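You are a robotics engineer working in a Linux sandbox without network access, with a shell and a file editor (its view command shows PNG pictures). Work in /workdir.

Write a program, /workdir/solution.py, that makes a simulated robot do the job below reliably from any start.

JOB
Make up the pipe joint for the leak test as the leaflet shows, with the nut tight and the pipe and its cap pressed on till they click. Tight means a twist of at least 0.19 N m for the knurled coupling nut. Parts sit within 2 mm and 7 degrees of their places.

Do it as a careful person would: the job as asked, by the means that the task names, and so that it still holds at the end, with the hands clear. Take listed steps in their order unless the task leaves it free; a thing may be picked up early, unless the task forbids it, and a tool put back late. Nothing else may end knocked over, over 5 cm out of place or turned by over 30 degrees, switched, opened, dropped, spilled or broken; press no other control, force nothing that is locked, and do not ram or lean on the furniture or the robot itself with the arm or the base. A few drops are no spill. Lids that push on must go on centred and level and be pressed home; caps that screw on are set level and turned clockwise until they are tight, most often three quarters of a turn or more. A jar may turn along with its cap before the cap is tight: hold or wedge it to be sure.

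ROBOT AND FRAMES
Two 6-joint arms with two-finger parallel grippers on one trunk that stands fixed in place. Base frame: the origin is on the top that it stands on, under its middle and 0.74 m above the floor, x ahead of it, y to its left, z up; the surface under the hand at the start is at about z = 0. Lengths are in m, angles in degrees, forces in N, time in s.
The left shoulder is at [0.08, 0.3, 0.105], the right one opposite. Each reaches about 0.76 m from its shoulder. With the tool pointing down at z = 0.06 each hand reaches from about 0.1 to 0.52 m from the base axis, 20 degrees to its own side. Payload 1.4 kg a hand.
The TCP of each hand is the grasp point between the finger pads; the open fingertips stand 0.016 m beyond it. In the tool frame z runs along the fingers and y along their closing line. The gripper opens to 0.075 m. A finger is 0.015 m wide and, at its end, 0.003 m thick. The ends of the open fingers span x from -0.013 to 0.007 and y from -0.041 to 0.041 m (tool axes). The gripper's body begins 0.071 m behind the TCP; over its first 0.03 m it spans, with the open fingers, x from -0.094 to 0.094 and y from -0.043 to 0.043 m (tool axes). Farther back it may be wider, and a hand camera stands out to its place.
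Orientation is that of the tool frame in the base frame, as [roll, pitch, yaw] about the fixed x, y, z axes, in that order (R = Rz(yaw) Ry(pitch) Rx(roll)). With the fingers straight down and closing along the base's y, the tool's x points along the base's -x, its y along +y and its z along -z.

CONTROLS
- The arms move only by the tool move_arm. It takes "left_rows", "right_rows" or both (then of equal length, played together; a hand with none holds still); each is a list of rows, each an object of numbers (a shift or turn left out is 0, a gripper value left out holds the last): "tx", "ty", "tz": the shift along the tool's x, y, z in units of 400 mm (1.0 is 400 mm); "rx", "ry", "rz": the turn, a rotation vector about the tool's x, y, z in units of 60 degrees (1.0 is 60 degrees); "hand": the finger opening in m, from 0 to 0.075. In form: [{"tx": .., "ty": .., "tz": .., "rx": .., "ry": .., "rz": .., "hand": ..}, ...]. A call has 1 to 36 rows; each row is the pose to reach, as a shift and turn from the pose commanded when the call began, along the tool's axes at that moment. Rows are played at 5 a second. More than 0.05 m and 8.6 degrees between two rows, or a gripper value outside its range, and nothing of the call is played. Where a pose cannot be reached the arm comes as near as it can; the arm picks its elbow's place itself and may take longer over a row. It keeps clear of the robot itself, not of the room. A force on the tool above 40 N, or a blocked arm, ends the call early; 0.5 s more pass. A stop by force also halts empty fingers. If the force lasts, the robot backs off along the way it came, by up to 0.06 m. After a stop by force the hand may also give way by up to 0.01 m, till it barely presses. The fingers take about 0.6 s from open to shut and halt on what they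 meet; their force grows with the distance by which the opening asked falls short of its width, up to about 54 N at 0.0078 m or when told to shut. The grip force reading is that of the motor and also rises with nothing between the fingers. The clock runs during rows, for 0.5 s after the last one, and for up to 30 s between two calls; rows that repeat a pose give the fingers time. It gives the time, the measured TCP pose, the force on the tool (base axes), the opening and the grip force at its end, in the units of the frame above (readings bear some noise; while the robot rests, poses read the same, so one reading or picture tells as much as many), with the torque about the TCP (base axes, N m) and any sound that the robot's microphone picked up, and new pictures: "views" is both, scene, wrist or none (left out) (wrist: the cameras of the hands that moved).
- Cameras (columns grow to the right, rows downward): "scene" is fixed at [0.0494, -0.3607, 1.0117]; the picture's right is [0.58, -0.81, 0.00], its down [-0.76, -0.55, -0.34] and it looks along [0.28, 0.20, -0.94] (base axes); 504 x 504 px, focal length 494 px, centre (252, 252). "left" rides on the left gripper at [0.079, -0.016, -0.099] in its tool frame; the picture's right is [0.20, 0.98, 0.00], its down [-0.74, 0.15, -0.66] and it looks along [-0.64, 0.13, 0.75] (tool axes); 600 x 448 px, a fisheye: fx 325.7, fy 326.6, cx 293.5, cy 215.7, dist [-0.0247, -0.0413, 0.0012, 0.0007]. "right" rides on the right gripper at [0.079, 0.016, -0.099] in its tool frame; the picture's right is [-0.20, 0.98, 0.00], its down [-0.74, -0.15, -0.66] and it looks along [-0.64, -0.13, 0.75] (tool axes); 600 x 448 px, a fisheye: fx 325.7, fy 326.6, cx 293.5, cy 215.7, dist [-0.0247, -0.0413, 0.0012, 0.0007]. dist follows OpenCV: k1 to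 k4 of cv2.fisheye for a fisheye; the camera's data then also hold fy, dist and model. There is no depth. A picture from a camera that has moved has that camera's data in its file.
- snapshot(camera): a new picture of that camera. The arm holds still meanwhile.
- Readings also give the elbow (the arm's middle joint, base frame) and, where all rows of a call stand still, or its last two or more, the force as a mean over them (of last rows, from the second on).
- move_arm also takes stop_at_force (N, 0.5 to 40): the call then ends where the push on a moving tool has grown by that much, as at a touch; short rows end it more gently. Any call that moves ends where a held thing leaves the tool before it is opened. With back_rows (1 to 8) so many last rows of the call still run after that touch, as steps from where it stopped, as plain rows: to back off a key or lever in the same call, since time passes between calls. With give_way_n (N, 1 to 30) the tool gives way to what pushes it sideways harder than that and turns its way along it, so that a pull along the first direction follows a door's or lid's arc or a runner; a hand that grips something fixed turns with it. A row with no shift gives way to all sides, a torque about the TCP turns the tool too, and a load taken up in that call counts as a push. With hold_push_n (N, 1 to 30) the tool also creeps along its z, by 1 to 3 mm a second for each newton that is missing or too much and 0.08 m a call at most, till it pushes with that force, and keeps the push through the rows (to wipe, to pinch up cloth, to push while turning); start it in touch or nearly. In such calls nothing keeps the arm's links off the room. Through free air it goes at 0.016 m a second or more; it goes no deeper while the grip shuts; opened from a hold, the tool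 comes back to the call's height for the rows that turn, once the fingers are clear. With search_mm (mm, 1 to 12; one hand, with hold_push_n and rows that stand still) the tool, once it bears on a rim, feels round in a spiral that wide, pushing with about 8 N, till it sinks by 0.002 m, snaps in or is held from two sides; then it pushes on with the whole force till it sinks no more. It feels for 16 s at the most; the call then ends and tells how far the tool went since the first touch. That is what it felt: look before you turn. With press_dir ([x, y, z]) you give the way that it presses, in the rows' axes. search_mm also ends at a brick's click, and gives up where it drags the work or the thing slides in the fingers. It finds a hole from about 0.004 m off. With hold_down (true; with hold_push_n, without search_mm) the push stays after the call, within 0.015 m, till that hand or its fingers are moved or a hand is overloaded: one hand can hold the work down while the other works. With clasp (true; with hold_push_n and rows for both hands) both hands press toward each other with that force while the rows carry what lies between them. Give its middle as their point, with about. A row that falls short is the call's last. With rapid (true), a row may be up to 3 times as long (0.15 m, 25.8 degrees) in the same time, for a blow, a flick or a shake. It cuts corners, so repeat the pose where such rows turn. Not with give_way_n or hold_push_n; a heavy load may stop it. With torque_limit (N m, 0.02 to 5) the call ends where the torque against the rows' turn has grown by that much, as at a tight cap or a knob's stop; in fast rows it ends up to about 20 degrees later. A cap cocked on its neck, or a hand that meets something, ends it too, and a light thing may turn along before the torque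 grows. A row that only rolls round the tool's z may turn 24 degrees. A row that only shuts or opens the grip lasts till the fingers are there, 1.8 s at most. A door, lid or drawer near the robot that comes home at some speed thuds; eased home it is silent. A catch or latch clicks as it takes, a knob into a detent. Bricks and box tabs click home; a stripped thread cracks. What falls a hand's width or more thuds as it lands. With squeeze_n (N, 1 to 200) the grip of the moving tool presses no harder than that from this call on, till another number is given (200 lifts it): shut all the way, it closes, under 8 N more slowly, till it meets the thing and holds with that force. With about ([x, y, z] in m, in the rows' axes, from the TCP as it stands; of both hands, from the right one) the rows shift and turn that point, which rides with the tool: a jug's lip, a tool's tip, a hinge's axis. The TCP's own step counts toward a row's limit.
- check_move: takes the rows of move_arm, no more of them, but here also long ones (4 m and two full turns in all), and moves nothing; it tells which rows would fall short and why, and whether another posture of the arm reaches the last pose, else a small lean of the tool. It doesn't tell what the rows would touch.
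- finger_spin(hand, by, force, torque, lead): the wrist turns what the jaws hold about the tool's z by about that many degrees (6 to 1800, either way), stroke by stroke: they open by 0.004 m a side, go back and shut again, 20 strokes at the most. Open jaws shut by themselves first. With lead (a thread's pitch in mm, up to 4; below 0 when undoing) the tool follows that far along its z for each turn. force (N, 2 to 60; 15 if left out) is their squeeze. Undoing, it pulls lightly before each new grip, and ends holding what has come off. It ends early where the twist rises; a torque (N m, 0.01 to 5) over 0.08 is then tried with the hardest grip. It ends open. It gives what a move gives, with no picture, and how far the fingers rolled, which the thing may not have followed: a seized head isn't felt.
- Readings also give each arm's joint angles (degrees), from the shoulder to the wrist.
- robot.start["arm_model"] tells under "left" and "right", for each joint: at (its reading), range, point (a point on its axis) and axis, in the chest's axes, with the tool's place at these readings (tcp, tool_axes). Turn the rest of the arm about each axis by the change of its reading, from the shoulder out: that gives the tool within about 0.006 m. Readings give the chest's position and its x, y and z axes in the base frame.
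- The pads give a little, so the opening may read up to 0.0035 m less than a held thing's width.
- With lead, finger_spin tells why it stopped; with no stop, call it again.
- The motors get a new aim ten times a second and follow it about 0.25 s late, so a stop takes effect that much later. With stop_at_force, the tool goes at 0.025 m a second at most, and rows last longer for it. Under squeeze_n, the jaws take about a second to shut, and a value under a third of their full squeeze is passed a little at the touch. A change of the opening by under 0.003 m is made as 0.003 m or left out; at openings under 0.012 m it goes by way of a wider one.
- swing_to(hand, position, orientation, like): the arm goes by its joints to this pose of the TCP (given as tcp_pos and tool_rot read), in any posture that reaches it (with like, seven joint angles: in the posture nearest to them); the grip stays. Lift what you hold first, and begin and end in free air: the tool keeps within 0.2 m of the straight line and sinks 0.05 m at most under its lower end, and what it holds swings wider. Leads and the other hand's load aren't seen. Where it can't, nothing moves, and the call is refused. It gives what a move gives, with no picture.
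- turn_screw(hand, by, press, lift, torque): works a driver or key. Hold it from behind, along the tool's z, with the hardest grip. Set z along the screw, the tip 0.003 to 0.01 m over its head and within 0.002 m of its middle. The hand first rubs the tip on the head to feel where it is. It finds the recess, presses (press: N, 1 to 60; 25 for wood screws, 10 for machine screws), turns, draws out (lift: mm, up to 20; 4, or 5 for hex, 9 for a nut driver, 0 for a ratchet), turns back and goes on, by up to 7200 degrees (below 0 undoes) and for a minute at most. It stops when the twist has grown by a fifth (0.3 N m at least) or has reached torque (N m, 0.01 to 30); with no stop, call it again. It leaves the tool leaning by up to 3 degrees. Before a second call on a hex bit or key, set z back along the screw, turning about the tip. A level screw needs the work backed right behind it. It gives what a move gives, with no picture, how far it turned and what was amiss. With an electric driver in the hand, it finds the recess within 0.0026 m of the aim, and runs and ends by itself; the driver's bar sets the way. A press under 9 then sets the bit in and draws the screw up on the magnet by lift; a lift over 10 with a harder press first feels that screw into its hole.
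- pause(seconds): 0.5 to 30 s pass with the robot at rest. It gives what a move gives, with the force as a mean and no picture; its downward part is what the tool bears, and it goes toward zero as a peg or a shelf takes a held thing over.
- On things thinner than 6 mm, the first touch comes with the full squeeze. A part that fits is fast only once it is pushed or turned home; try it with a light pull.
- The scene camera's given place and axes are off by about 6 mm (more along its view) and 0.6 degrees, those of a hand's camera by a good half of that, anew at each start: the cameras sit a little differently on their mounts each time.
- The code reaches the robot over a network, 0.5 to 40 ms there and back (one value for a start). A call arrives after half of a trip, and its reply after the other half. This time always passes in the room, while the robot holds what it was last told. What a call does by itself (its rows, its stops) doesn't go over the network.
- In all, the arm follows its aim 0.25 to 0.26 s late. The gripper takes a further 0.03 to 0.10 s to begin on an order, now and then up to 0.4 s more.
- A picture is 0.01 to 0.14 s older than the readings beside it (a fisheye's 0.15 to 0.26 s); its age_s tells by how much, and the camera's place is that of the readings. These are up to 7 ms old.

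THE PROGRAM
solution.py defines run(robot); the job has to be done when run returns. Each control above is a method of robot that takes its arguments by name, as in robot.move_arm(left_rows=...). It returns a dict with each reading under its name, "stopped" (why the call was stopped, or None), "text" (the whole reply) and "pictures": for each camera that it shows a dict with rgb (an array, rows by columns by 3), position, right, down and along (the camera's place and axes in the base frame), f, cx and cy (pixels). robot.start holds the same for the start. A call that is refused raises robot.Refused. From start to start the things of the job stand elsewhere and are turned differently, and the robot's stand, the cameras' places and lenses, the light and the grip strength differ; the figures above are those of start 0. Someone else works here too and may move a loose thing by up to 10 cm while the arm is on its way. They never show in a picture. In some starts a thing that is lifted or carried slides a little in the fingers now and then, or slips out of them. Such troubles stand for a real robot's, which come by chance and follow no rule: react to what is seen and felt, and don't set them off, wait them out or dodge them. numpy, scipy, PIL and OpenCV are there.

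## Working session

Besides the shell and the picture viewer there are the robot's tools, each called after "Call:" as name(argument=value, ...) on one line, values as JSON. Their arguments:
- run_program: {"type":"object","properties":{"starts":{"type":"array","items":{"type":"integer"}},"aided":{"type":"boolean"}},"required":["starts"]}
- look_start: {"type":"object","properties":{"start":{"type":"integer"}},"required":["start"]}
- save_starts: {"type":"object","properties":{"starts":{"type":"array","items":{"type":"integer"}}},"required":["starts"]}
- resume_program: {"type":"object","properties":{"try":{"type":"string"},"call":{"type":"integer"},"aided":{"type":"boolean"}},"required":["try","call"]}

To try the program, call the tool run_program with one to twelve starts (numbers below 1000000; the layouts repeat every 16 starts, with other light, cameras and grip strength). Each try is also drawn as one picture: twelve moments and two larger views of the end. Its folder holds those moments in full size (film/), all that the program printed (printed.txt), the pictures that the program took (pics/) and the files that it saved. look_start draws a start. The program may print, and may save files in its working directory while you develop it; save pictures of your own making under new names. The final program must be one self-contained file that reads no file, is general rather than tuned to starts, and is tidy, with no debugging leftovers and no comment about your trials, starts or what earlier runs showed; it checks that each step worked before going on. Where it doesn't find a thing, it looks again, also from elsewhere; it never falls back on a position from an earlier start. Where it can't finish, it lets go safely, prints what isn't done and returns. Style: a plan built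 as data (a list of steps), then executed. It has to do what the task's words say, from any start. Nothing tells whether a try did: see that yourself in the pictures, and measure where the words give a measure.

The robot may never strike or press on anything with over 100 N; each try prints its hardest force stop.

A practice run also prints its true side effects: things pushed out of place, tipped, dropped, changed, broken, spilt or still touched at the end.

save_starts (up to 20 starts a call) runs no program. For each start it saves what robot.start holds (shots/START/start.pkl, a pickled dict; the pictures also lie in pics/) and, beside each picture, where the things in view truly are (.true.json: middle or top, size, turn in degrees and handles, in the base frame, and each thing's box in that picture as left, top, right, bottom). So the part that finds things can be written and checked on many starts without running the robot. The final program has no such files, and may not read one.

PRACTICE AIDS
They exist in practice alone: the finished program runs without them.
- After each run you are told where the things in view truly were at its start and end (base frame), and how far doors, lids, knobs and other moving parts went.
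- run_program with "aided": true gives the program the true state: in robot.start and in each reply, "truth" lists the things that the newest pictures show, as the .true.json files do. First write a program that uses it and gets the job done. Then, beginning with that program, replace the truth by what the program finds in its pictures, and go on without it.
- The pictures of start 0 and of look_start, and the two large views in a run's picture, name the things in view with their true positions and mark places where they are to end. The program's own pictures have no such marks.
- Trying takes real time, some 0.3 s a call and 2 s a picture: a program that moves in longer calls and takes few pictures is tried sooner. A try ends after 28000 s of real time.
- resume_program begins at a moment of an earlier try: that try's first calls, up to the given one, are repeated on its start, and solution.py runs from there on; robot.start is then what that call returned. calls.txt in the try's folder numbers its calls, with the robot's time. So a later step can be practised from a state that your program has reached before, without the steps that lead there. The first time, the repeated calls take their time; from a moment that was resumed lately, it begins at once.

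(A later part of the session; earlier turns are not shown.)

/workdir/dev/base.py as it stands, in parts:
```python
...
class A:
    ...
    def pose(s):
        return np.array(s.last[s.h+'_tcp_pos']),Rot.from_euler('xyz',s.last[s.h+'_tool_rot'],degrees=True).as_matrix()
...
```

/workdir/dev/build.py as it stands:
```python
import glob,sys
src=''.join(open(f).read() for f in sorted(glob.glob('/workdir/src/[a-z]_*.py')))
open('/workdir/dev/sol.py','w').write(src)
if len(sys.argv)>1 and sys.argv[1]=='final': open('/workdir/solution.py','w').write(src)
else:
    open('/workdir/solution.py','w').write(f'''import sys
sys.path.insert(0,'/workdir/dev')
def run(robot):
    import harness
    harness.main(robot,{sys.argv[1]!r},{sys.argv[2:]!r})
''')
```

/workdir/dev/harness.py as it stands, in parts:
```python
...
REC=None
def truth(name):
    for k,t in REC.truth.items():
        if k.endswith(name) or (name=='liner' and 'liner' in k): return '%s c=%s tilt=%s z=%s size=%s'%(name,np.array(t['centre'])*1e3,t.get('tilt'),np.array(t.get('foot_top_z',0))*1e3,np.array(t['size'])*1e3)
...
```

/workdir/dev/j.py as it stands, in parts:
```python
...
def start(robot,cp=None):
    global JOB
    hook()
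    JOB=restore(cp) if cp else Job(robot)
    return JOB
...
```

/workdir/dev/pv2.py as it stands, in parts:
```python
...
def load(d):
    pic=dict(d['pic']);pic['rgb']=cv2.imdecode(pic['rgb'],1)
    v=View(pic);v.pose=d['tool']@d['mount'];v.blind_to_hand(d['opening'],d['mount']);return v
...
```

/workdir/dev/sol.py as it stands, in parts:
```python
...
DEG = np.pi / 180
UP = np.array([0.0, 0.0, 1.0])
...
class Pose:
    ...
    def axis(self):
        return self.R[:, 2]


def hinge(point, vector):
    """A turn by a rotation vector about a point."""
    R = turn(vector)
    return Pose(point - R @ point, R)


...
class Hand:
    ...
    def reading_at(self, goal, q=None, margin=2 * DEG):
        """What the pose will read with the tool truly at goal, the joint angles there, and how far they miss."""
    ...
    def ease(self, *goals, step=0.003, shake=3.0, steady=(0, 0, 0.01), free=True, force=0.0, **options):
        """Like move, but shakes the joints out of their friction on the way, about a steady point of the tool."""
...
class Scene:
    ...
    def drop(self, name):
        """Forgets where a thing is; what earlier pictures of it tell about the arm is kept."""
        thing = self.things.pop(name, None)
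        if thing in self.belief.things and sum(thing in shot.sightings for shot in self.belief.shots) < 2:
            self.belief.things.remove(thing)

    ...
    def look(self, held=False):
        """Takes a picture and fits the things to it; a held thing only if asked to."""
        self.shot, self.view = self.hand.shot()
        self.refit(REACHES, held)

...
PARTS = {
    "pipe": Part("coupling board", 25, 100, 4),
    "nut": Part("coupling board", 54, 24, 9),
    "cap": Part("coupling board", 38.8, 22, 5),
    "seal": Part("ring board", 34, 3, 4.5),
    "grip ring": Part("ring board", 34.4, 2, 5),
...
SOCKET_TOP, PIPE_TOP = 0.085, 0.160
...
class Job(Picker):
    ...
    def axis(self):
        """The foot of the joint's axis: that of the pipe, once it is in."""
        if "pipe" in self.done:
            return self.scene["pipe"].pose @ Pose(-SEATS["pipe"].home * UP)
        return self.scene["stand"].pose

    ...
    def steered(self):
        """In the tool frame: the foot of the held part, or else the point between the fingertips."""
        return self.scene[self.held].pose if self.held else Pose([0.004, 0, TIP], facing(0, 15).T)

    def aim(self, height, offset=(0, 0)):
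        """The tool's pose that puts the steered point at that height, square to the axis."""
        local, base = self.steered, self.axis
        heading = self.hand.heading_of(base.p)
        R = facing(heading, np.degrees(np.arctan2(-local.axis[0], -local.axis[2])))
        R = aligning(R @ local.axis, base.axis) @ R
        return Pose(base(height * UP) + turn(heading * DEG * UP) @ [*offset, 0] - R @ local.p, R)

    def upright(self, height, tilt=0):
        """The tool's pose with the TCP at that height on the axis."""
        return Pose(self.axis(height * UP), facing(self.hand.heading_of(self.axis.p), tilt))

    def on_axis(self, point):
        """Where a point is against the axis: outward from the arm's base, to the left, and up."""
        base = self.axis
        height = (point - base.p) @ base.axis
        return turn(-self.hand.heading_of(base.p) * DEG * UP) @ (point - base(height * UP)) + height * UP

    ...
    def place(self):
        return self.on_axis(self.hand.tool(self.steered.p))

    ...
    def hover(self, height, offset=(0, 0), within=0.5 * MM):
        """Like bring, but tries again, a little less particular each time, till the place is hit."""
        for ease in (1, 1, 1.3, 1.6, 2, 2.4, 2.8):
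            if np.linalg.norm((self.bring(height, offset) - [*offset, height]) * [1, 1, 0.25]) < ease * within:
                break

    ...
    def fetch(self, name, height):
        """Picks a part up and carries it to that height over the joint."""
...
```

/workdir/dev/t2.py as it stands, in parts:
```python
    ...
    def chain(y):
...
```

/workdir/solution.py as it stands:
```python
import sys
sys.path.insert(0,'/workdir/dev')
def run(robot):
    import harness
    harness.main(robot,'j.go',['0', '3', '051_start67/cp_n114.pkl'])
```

```bash
cd /workdir/dev; cat > th.py <<'E'
import sys,pickle,glob,numpy as np
run=sorted(glob.glob('/workdir/runs/%03d_start%s'%(int(sys.argv[1].split('_')[0]),sys.argv[1].split('_')[1])))[0]
st,L=pickle.load(open(run+'/log.pkl','rb'));a,b=int(sys.argv[2]),int(sys.argv[3])
for n,name,kw,r in L:
    if a<=n<=b and name=='move_arm':
        T={t['name']:t for t in r.get('truth',[])}
        f=lambda k:('%s(%.0f %.0f %.0f t%d)'%(k[:6],*np.array(T[k]['centre'])*1e3,T[k]['tilt'])) if k in T else ''
        print(n,len(kw['right_rows']),np.round(np.array(r['right_tcp_pos'])*1e3,1),np.round(r['right_ft_force']),f('marked pipe'),f('rubber seal'),f('thrust ring'))
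E
python th.py 51_62 130 160; echo; python th.py 51_66 134 165; echo; python th.py 51_70 130 185; echo; python th.py 52_67 246 330
```

```text
131 17 [ 365.  -196.3  199.9] [2. 0. 2.] marked(367 -200 100 t0) rubber(367 -200 160 t2) thrust(368 -198 186 t1)
134 13 [ 363.1 -198.4  185.7] [0. 0. 0.] marked(367 -200 100 t0) rubber(367 -200 160 t2) thrust(366 -201 172 t1)
137 30 [ 357.9 -199.5  175.1] [-1. -0. 19.] marked(367 -200 100 t0) rubber(367 -200 157 t5) thrust(363 -202 165 t8)
140 29 [ 361.7 -197.2  182.9] [-2. -0. -1.] marked(367 -200 100 t0) rubber(367 -200 156 t6) thrust(365 -200 169 t9)
143 9 [ 363.9 -197.3  181.2] [-0. -0. -1.] marked(367 -200 100 t0) rubber(367 -200 156 t6) thrust(367 -200 168 t10)
146 15 [ 363.1 -197.9  178.5] [-0.  0.  4.] marked(367 -200 100 t0) rubber(367 -200 156 t8) thrust(367 -201 165 t10)
149 36 [ 362.4 -197.9  166.4] [-1.  0. 11.] marked(367 -200 100 t0) rubber(367 -200 146 t7) thrust(367 -200 155 t7)
150 1 [ 362.5 -197.9  166.3] [-1.  0. 10.] marked(367 -200 100 t0) rubber(367 -200 146 t7) thrust(367 -200 155 t7)
153 12 [ 362.8 -197.3  164.2] [-1. -0. 15.] marked(367 -200 100 t0) rubber(367 -200 144 t6) thrust(367 -200 153 t6)
157 13 [ 363.2 -197.3  129.4] [-1. -0.  7.] marked(367 -200 100 t0) rubber(367 -200 109 t5) thrust(367 -200 117 t5)
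160 13 [ 363.1 -197.1  113.9] [0. 0. 6.] marked(367 -200 100 t0) rubber(367 -200 93 t5) thrust(367 -200 101 t5)

135 17 [ 364.4 -202.1  195.4] [1. 1. 0.] marked(367 -200 100 t0) rubber(367 -200 160 t2) thrust(367 -199 186 t1)
138 14 [ 363.1 -203.2  181.5] [ 0. -0. -0.] marked(367 -200 100 t0) rubber(367 -200 160 t2) thrust(366 -201 172 t0)
141 32 [ 358.1 -204.2  169. ] [-0.  0. 19.] marked(367 -200 100 t0) rubber(367 -200 156 t8) thrust(363 -201 164 t10)
144 31 [ 361.8 -202.9  177.6] [-0.  0. -0.] marked(367 -200 100 t0) rubber(367 -200 155 t10) thrust(365 -201 169 t12)
147 9 [ 362.5 -202.4  176.5] [ 0.  1. -1.] marked(367 -200 100 t0) rubber(367 -200 155 t10) thrust(366 -200 168 t13)
150 9 [ 362.7 -202.2  177.9] [ 0. -1. -0.] marked(367 -200 100 t0) rubber(367 -200 155 t10) thrust(366 -200 169 t13)
153 15 [ 362.6 -202.6  173.1] [-0. -1.  3.] marked(367 -200 100 t0) rubber(367 -200 155 t10) thrust(366 -200 165 t13)
156 36 [ 362.1 -203.2  163.7] [-2.  1. 12.] marked(367 -200 100 t0) rubber(367 -200 148 t9) thrust(367 -200 157 t9)
157 4 [ 362.1 -202.8  163.7] [ 0.  1. 12.] marked(367 -200 100 t0) rubber(367 -200 148 t9) thrust(367 -200 157 t9)
161 12 [ 362.7 -203.   140.7] [2. 1. 6.] marked(367 -200 100 t0) rubber(367 -200 125 t3) thrust(367 -200 133 t3)
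164 14 [ 363.3 -202.6  124.4] [ 0. -0.  6.] marked(367 -200 100 t0) rubber(367 -200 108 t4) thrust(367 -200 117 t4)

130 17 [ 318.5 -207.   192. ] [1. 1. 0.] marked(317 -200 100 t0) rubber(319 -201 160 t8) thrust(320 -199 183 t1)
133 14 [ 317.7 -207.3  179.8] [-0. -0.  0.] marked(317 -200 100 t0) rubber(319 -201 160 t8) thrust(319 -200 171 t0)
136 24 [ 317.9 -205.6  173.7] [-1. -2. 21.] marked(317 -200 100 t0) rubber(318 -200 160 t7) thrust(319 -199 168 t7)
139 25 [ 317.2 -207.4  180.6] [-1. -1. -0.] marked(317 -200 100 t0) rubber(318 -200 159 t11) thrust(318 -200 171 t10)
142 9 [ 317.4 -206.9  178.4] [1. 0. 1.] marked(317 -200 100 t0) rubber(318 -200 159 t11) thrust(319 -200 169 t9)
145 9 [ 317.4 -206.6  179. ] [-1.  1. -1.] marked(317 -200 100 t0) rubber(318 -200 159 t11) thrust(318 -199 170 t9)
148 9 [ 318.4 -207.2  180.3] [-1. -1.  0.] marked(317 -200 100 t0) rubber(318 -200 159 t11) thrust(320 -200 171 t9)
151 28 [ 316.6 -207.9  168.7] [-1.  0. 22.] marked(317 -200 100 t0) rubber(317 -200 157 t14) thrust(319 -201 165 t14)
154 27 [ 317.1 -207.2  176.7] [1. 0. 1.] marked(317 -200 100 t0) rubber(317 -200 156 t15) thrust(318 -200 168 t16)
157 9 [ 316.9 -207.4  175.8] [ 0.  0. -0.] marked(317 -200 100 t0) rubber(317 -200 156 t15) thrust(318 -201 168 t15)
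160 9 [ 316.5 -206.6  176.8] [ 1.  0. -0.] marked(317 -200 100 t0) rubber(317 -200 156 t15) thrust(317 -200 168 t15)
163 15 [ 317.  -206.8  172.8] [-1.  0.  3.] marked(317 -200 100 t0) rubber(317 -200 156 t15) thrust(318 -200 165 t14)
166 30 [ 317.2 -206.8  168.6] [-1.  0. 15.] marked(317 -200 100 t0) rubber(317 -200 154 t12) thrust(319 -199 162 t12)
169 10 [ 317.2 -206.3  167.6] [-3. -1. 16.] marked(317 -200 100 t0) rubber(317 -200 154 t12) thrust(319 -199 162 t12)
172 12 [ 317.7 -206.3  165.1] [-1. -1. 20.] marked(317 -200 100 t0) rubber(317 -200 154 t13) thrust(319 -199 162 t13)
175 11 [ 316.5 -206.5  163.1] [-3. -1. 24.] marked(317 -200 100 t0) rubber(317 -200 154 t13) thrust(319 -199 162 t13)
178 26 [ 317.  -207.1  171.3] [0. 1. 2.] marked(317 -200 100 t0) rubber(317 -200 154 t13) thrust(318 -199 164 t16)
181 4 [ 316.9 -207.   171.2] [1. 1. 1.] marked(317 -200 100 t0) rubber(317 -200 154 t13) thrust(318 -200 162 t13)
182 14 [ 320.1 -206.2  187.5] [-0.  1.  0.] marked(317 -200 100 t0) rubber(317 -200 154 t13) thrust(318 -200 162 t13)
185 4 [ 320.1 -206.2  187.5] [1. 0. 0.] marked(317 -200 100 t0) rubber(317 -200 154 t13) thrust(318 -200 162 t13)

247 17 [ 270.7 -197.6  195.5] [1. 1. 1.] marked(267 -200 100 t0) rubber(268 -200 161 t179) thrust(270 -197 184 t1)
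250 13 [ 266.2 -200.2  182.7] [ 0. -0.  0.] marked(267 -200 100 t0) rubber(268 -200 161 t179) thrust(266 -201 171 t0)
253 9 [ 267.4 -200.2  183.3] [ 1. -0. -0.] marked(267 -200 100 t0) rubber(268 -200 161 t179) thrust(267 -201 171 t0)
256 23 [ 266.  -199.9  176.2] [-1. -1. 21.] marked(267 -200 100 t0) rubber(268 -200 161 t179) thrust(267 -200 169 t1)
259 23 [ 266.9 -200.2  184.7] [-1.  1.  0.] marked(267 -200 100 t0) rubber(268 -200 161 t174) thrust(268 -200 176 t7)
262 9 [ 266.9 -200.6  181.3] [-1. -0. -2.] marked(267 -200 100 t0) rubber(268 -200 161 t174) thrust(268 -200 173 t6)
265 9 [ 267.2 -200.9  183. ] [-1.  0.  1.] marked(267 -200 100 t0) rubber(268 -200 161 t174) thrust(268 -200 175 t6)
268 26 [ 263.8 -201.5  171.4] [-2.  0. 24.] marked(267 -200 100 t0) rubber(268 -200 160 t175) thrust(266 -201 169 t5)
271 25 [ 266.  -200.8  177.3] [-1. -1. -4.] marked(267 -200 100 t0) rubber(268 -200 160 t171) thrust(267 -200 169 t8)
274 9 [ 265.7 -200.4  177.6] [ 1. -1. -3.] marked(267 -200 100 t0) rubber(268 -200 160 t171) thrust(266 -200 169 t7)
277 9 [ 265.9 -200.4  177.7] [ 1. -0. -4.] marked(267 -200 100 t0) rubber(268 -200 160 t170) thrust(267 -200 169 t7)
280 9 [ 266.1 -200.8  177.9] [ 0.  0. -4.] marked(267 -200 100 t0) rubber(268 -200 160 t169) thrust(267 -200 170 t6)
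283 10 [ 265.9 -200.8  178.3] [ 0. -1. -2.] marked(267 -200 100 t0) rubber(268 -200 161 t168) thrust(267 -200 170 t6)
286 10 [ 266.1 -200.5  178.7] [-0. -1. -3.] marked(267 -200 100 t0) rubber(268 -200 161 t167) thrust(267 -200 170 t7)
289 10 [ 266.4 -200.5  178.8] [-0. -0. -2.] marked(267 -200 100 t0) rubber(269 -200 161 t167) thrust(267 -200 170 t7)
292 18 [ 266.1 -200.7  178.3] [-1. -1.  4.] marked(267 -200 100 t0) rubber(269 -199 161 t168) thrust(267 -200 170 t5)
295 31 [ 265.7 -200.5  174.4] [-1. -1. 18.] marked(267 -200 100 t0) rubber(269 -199 160 t172) thrust(267 -200 169 t5)
298 10 [ 266.9 -200.1  179.7] [-0. -0. -8.] marked(267 -200 100 t0) rubber(269 -199 161 t165) thrust(268 -200 171 t9)
301 13 [ 266.8 -199.9  180.7] [-0. -1.  0.] marked(267 -200 100 t0) rubber(269 -199 162 t162) thrust(268 -200 172 t5)
304 11 [ 267.  -200.1  180.6] [-2. -1. -0.] marked(267 -200 100 t0) rubber(269 -199 162 t162) thrust(268 -200 172 t5)
307 11 [ 267.2 -200.3  180.5] [-0.  0.  2.] marked(267 -200 100 t0) rubber(269 -199 162 t162) thrust(268 -200 172 t5)
310 11 [ 267.4 -200.2  180.2] [-3. -1.  0.] marked(267 -200 100 t0) rubber(269 -199 161 t163) thrust(268 -199 172 t5)
313 11 [ 267.6 -200.5  180. ] [-2. -1.  1.] marked(267 -200 100 t0) rubber(270 -199 161 t163) thrust(268 -200 172 t5)
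316 11 [ 267.2 -199.7  179.9] [-2. -1.  5.] marked(267 -200 100 t0) rubber(270 -199 161 t163) thrust(268 -199 172 t5)
319 16 [ 268.6 -200.1  177.8] [-3. -1.  8.] marked(267 -200 100 t0) rubber(271 -198 160 t167) thrust(269 -199 170 t3)
322 29 [ 267.8 -200.   174.5] [-3.  0. 18.] marked(267 -200 100 t0) rubber(271 -199 160 t167) thrust(269 -199 170 t4)
325 21 [ 268.8 -199.4  177.6] [-2. -1.  0.] marked(267 -200 100 t0) rubber(271 -199 160 t167) thrust(270 -199 169 t8)
328 16 [ 268.3 -199.2  177.6] [-2. -1.  8.] marked(267 -200 100 t0) rubber(271 -198 160 t167) thrust(270 -199 170 t6)
```

```bash
cd /workdir/dev; cat > x9.py <<'E'
from harness import *
import harness as H, j
def T(k):
    t=H.REC.truth[k];return '%s(%.0f %.0f %.0f t%d y%.0f)'%(k[:6],*np.array(t['centre'])*1e3,t['tilt'],t['yaw'])
def go(robot,cp,amp='15'):
    job=j.start(robot,cp);hand=job.hand;name='thrust ring';amp=float(amp)
    offset = job.on_axis(job.scene["seal"].pose(PARTS["seal"].height * UP))[:2] * 0.7
    job.fetch(name, PIPE_TOP + 0.02);job.scene.drop('seal')
    job.hover(PIPE_TOP + 0.0055, offset)
    print('hover',job.place*1e3,T('rubber seal'),T(name))
    for force in (6,9,12,15,18,21,24):
        h=min(job.place[2],PIPE_TOP+0.003)
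        a=job.aim(h,offset/2 if h>PIPE_TOP else (0,0));c=job.axis.p
        hand.ease(*[hinge(c,s*DEG*UP)@a for s in (0,amp,-amp,amp,0)],steady=job.steered.p,shake=2,free=False,force=force)
        job.scene.look()
        print(force,np.round(hand.force),np.round(hand.torque[2],2),job.place*1e3,T('rubber seal'),T(name))
        if job.place[2]<0.150: break
E
python build.py x9.go 051_start70/cp_2.pkl; grep "checkpoint 2" ../runs/05{1_start70,1_start61,1_start68,1_start62,1_start66,1_start65,2_start67}/log.txt
```

```text
../runs/051_start70/log.txt:== checkpoint 2 call 113
../runs/051_start61/log.txt:== checkpoint 2 call 124
../runs/051_start68/log.txt:== checkpoint 2 call 114
../runs/051_start62/log.txt:== checkpoint 2 call 114
../runs/051_start66/log.txt:== checkpoint 2 call 121
../runs/051_start65/log.txt:== checkpoint 2 call 124
../runs/052_start67/log.txt:== checkpoint 2 call 222
```

Call:
resume_program(try="051_start70", call=113, aided=true)

```text
start 70: the program ran to its end; ended at 243 s after 50 calls; force stops 0; side effects: cf thrust is still touched; picture: runs/053_start70/film.png
truly, at the start (base frame, m): fitting stand middle [0.33, -0.2, 0.043], turned -90.0 degrees; rubber seal middle [0.3, 0.04, 0.023], turned -90.0 degrees; thrust ring middle [0.3, 0.12, 0.022], turned -90.0 degrees; grip ring middle [0.39, 0.04, 0.023], turned -90.0 degrees; pipe liner middle [0.375, 0.107, 0.022], turned -166.0 degrees; marked pipe middle [0.397, -0.519, 0.068], turned -95.0 degrees; knurled coupling nut middle [0.319, -0.487, 0.029], turned -45.0 degrees; push-on cap middle [0.404, -0.439, 0.031], turned -95.0 degrees; coupling board middle [0.35, -0.475, 0.014], turned -95.0 degrees; pipe joint leaflet middle [0.584, -0.161, 0.133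], turned -89.0 degrees; ring board middle [0.345, 0.08, 0.012], turned -90.0 degrees
truly, at the end (base frame, m): fitting stand middle [0.33, -0.2, 0.043], turned -90.0 degrees; rubber seal middle [0.317, -0.2, 0.157], turned -118.0 degrees; thrust ring middle [0.337, -0.191, 0.124], turned -95.0 degrees; grip ring middle [0.39, 0.04, 0.023], turned -90.0 degrees; pipe liner middle [0.375, 0.107, 0.022], turned -166.0 degrees; marked pipe middle [0.317, -0.2, 0.1], turned -42.0 degrees; knurled coupling nut middle [0.319, -0.487, 0.029], turned -45.0 degrees; push-on cap middle [0.403, -0.439, 0.031], turned -95.0 degrees; pipe joint leaflet middle [0.584, -0.161, 0.133], turned -89.0 degrees; ring board middle [0.345, 0.08, 0.012], turned -90.0 degrees; coupling board middle [0.35, -0.475, 0.014], turned -95.0 degrees
hover [  0.57  -0.86 165.71] rubber(319 -201 160 t8 y-123) thrust(319 -200 171 t0 y-128)
6 [-0. -1.  7.] 0.04 [  1.08  -0.18 165.74] rubber(319 -200 160 t7 y-124) thrust(319 -200 171 t0 y-128)
9 [-0. -1.  9.] 0.04 [  1.27   0.27 164.63] rubber(318 -200 160 t5 y-124) thrust(320 -199 170 t1 y-128)
12 [-1. -1. 10.] 0.01 [  3.08   0.11 163.64] rubber(318 -200 160 t3 y-126) thrust(321 -199 168 t3 y-128)
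15 [ 2.  1. 12.] -0.07 [ 13.03   0.17 161.36] rubber(317 -200 158 t3 y-122) thrust(330 -195 166 t1 y-128)
18 [ 2.  1. 13.] -0.01 [ 21.04   0.43 160.18] rubber(317 -200 158 t3 y-122) thrust(337 -192 165 t4 y-128)
21 [ 5.  1. 13.] -0.01 [ 25.31   0.27 152.83] rubber(317 -200 157 t5 y-121) thrust(341 -191 158 t32 y-125)
24 [8. 3. 2.] 0.04 [ 22.97   1.93 115.86] rubber(317 -200 157 t16 y-118) thrust(337 -191 124 t73 y-95)
```

```bash
cd /workdir/dev; python - <<'E'
import pickle
s,L=pickle.load(open('/workdir/runs/052_start67/log.pkl','rb'))
for n,name,kw,r in L:
    if n==882:
        print(r['text']);print(r['stopped']);print([ (round(x['tx']*400,1),round(x['tz']*400,1)) for x in kw['right_rows']]);print([k for k in r])
E
grep -h "out of reach" ../runs/*/log.txt | cut -c1-20,100-420 | sed 's/.*right hand out/out/' | cut -c1-250 | sort | uniq -c | sort -rn | head -20; grep -c "out of reach" ../runs/0[45]*/log.txt | grep -v ":0"
```

```text
t: 1361.8
left_tcp_pos: [0.3925, 0.2964, 0.1177]
left_tool_rot: [-179.7, -1.7, 179.9]
left_ft_force: [0.4, 0.3, 0.0]
left_ft_torque: [-0.01, -0.02, 0.04]
left_opening: 0.075
left_gripper_force: 0.1
left_joint angles: [0.4, 25.0, 0.0, 76.0, 80.7, 89.7, 0.4]
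left_elbow: [0.192, 0.2989, 0.3439]
right_tcp_pos: [0.262, -0.2008, 0.1006]
right_tool_rot: [-179.0, 28.0, -152.0]
right_ft_force: [-1.9, -0.7, 20.5]
right_ft_torque: [0.15, 0.02, -0.02]
right_opening: 0.0319
right_gripper_force: 49.1
right_joint angles: [26.7, -27.3, 0.0, 132.5, 46.9, 90.4, -1.2]
right_elbow: [-0.0299, -0.3451, 0.3401]
right hand out of reach, approached as far as the arm can: row 3 (row 3: the arm would meet the robot's body; short by 0.004 m and 1.0 degrees)
right joints allow a turn about the tool's z of: [130.0, 0.0]
chest position: [-0.0001, 0.0, 0.1049]
chest axes: [[1.0, 0.0, 0.0002], [0.0, 1.0, -0.0001], [-0.0002, 0.0001, 1.0]]
None
[(3.5, 2.2), (4.7, -1.9), (8.9, 2.5), (7.4, -1.8), (8.7, 2.1), (7.6, -1.0), (8.5, 1.4), (7.8, -0.4), (8.3, 0.8), (8.1, 0.4), (8.1, 0.4)]
['stopped', 'text', 't', 'left_tcp_pos', 'left_tool_rot', 'left_ft_force', 'left_ft_torque', 'left_opening', 'left_gripper_force', 'left_joint angles', 'left_elbow', 'right_tcp_pos', 'right_tool_rot', 'right_ft_force', 'right_ft_torque', 'right_opening', 'right_gripper_force', 'right_joint angles', 'right_elbow', 'right hand out of reach, approached as far as the arm can', "right joints allow a turn about the tool's z of", 'chest position', 'chest axes', 'truth', 'pictures']
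      2 out of reach, approached as far as the arm can: row 15 (row 15: joint 4 at its end (1 is at the shoulder); short by 0.024 m and 7.0 degrees)
      1 out of reach, approached as far as the arm can: row 3 (row 3: the arm would meet the robot's body; short by 0.004 m and 1.0 degrees)
      1 out of reach, approached as far as the arm can: row 2 (row 2: joint 4 at its end (1 is at the shoulder); short by 0.01 m and 3.0 degrees)
      1 out of reach, approached as far as the arm can: row 16 (row 16: joint 4 at its end (1 is at the shoulder); short by 0.022 m and 7.0 degrees)
      1 out of reach, approached as far as the arm can: row 15 (row 15: joint 4 at its end (1 is at the shoulder); short by 0.023 m and 7.0 degrees)
      1 out of reach, approached as far as the arm can: row 14 (row 14: joint 4 at its end (1 is at the shoulder); short by 0.011 m and 3.0 degrees)
../runs/052_start67/log.txt:1
```

```bash
cd /workdir/runs; grep -A3 "^87[6-9] \|^88[2-5] " 052_start67/calls.txt | head -16; grep -B1 -A1 "out of reach" 0[0-3]*/log.txt | grep "move_arm" | cut -c1-330 | head -20
```

```text
876 1354.4 s move_arm
877 1355.5 s pause
878 1355.5 s snapshot
879 1359.2 s move_arm
880 1360.2 s pause
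881 1360.2 s snapshot
882 1361.8 s move_arm
883 1362.8 s pause
884 1362.9 s snapshot
885 1365.8 s move_arm
886 1366.8 s pause
887 1366.9 s snapshot
888 1368.8 s move_arm
021_start20/log.txt:#1 move_arm 20 {'views': 'wrist'}  t 3.8 [0.2115, -0.3574, 0.1982] F [0.8, -1.0, -0.4] T [0.02, -0.04, 0.07] o 0.075 0.0 right hand out of reach, approached as far as the arm can: row 14 (row 14: joint 4 at its end (1 is at the shoulder); short by 0.011 m and 3.0 degrees)
021_start20/log.txt-#2 move_arm 3 {'views': 'wrist'}  t 4.9 [0.2618, -0.3598, 0.1704] F [-0.7, 0.3, 0.7] T [-0.04, 0.05, 0.02] o 0.075 0.2 
021_start21/log.txt:#1 move_arm 21 {'views': 'wrist'}  t 3.8 [0.2026, -0.3709, 0.1986] F [0.4, -1.7, 0.9] T [0.02, -0.01, 0.03] o 0.0749 0.0 right hand out of reach, approached as far as the arm can: row 15 (row 15: joint 4 at its end (1 is at the shoulder); short by 0.023 m and 7.0 degrees)
021_start21/log.txt-#2 move_arm 3 {'views': 'wrist'}  t 5.0 [0.2529, -0.3772, 0.171] F [-0.1, -0.4, 1.2] T [0.0, 0.0, 0.03] o 0.0749 0.1 
021_start23/log.txt:#1 move_arm 21 {'views': 'wrist'}  t 4.0 [0.2017, -0.374, 0.1981] F [-1.4, -1.3, -1.9] T [-0.01, -0.06, 0.03] o 0.075 0.2 right hand out of reach, approached as far as the arm can: row 15 (row 15: joint 4 at its end (1 is at the shoulder); short by 0.024 m and 7.0 degrees)
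021_start23/log.txt-#2 move_arm 3 {'views': 'wrist'}  t 5.2 [0.2491, -0.3824, 0.1701] F [-0.3, 0.3, 0.7] T [0.06, -0.01, 0.05] o 0.075 0.1 
021_start24/log.txt:#1 move_arm 20 {'views': 'wrist'}  t 4.1 [0.2203, -0.3267, 0.1979] F [0.3, -1.4, -0.2] T [0.01, -0.02, 0.04] o 0.075 0.0 right hand out of reach, approached as far as the arm can: row 16 (row 16: joint 4 at its end (1 is at the shoulder); short by 0.022 m and 7.0 degrees)
021_start24/log.txt-#2 move_arm 3 {'views': 'wrist'}  t 5.2 [0.2695, -0.319, 0.1725] F [-0.5, 0.2, -0.2] T [-0.02, -0.02, 0.04] o 0.075 0.2 
021_start25/log.txt:#1 move_arm 19 {'views': 'wrist'}  t 3.9 [0.2203, -0.3308, 0.1982] F [1.3, -0.2, 0.6] T [0.02, -0.01, 0.03] o 0.075 0.0 right hand out of reach, approached as far as the arm can: row 15 (row 15: joint 4 at its end (1 is at the shoulder); short by 0.024 m and 7.0 degrees)
021_start25/log.txt-#2 move_arm 3 {'views': 'wrist'}  t 5.1 [0.2698, -0.3271, 0.1712] F [-2.4, 0.2, -1.6] T [0.03, 0.09, -0.06] o 0.075 0.0 
039_start0/log.txt:#105 move_arm 11 {'views': 'wrist'} hand 0.0484 t 291.9 [0.4406, 0.0423, 0.0692] F [2.4, 1.4, 0.1] T [-0.02, 0.01, 0.01] o 0.0498 0.0 right hand out of reach, approached as far as the arm can: row 2 (row 2: joint 4 at its end (1 is at the shoulder); short by 0.01 m and 3.0 degrees)
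```

```bash
cd /workdir/dev; cat > x10.py <<'E'
import pickle
from harness import *
for s in (67,60,61):
    job=pickle.load(open(f'/workdir/runs/051_start{s}/cp_1.pkl','rb'))[0];h=job.hand
    print(s,job.axis.p)
    for z in (0.195,0.18,0.10):
        out=[]
        for tilt in (0,5,10,15,25,35):
            _,q,m=h.reading_at(job.upright(z,tilt));out.append('%d:%.0f/%.1f'%(tilt,np.degrees(q[3]),m*1e3))
        print('  ',z,out)
print(np.degrees(h.chain.range))
E
python x10.py
```

```text
67 [ 0.26 -0.2   0.  ]
   0.195 ['0:86/13.8', '5:86/0.8', '10:82/0.0', '15:77/0.0', '25:68/0.0', '35:59/0.0']
   0.18 ['0:86/3.3', '5:83/0.0', '10:78/0.0', '15:74/0.0', '25:65/0.0', '35:56/0.0']
   0.1 ['0:69/0.0', '5:65/0.0', '10:60/0.0', '15:56/0.0', '25:48/0.0', '35:40/0.0']
60 [ 0.31 -0.21 -0.  ]
   0.195 ['0:86/13.4', '5:86/0.3', '10:81/0.0', '15:76/0.0', '25:65/0.0', '35:55/0.0']
   0.18 ['0:86/4.1', '5:83/0.0', '10:77/0.0', '15:72/0.0', '25:62/0.0', '35:52/0.0']
   0.1 ['0:69/0.0', '5:64/0.0', '10:59/0.0', '15:54/0.0', '25:44/0.0', '35:34/0.0']
61 [ 0.36 -0.2  -0.  ]
   0.195 ['0:86/19.8', '5:86/6.8', '10:83/0.0', '15:77/0.0', '25:64/0.0', '35:52/0.0']
   0.18 ['0:86/11.6', '5:85/0.0', '10:79/0.0', '15:73/0.0', '25:61/0.0', '35:49/0.0']
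   0.1 ['0:72/0.0', '5:66/0.0', '10:61/0.0', '15:55/0.0', '25:43/0.0', '35:30/0.0']
[[-148.  173.]
 [ -88.  118.]
 [  48.  175.]
 [ -88.   88.]
 [   2.  178.]
 [-118.  118.]]
```

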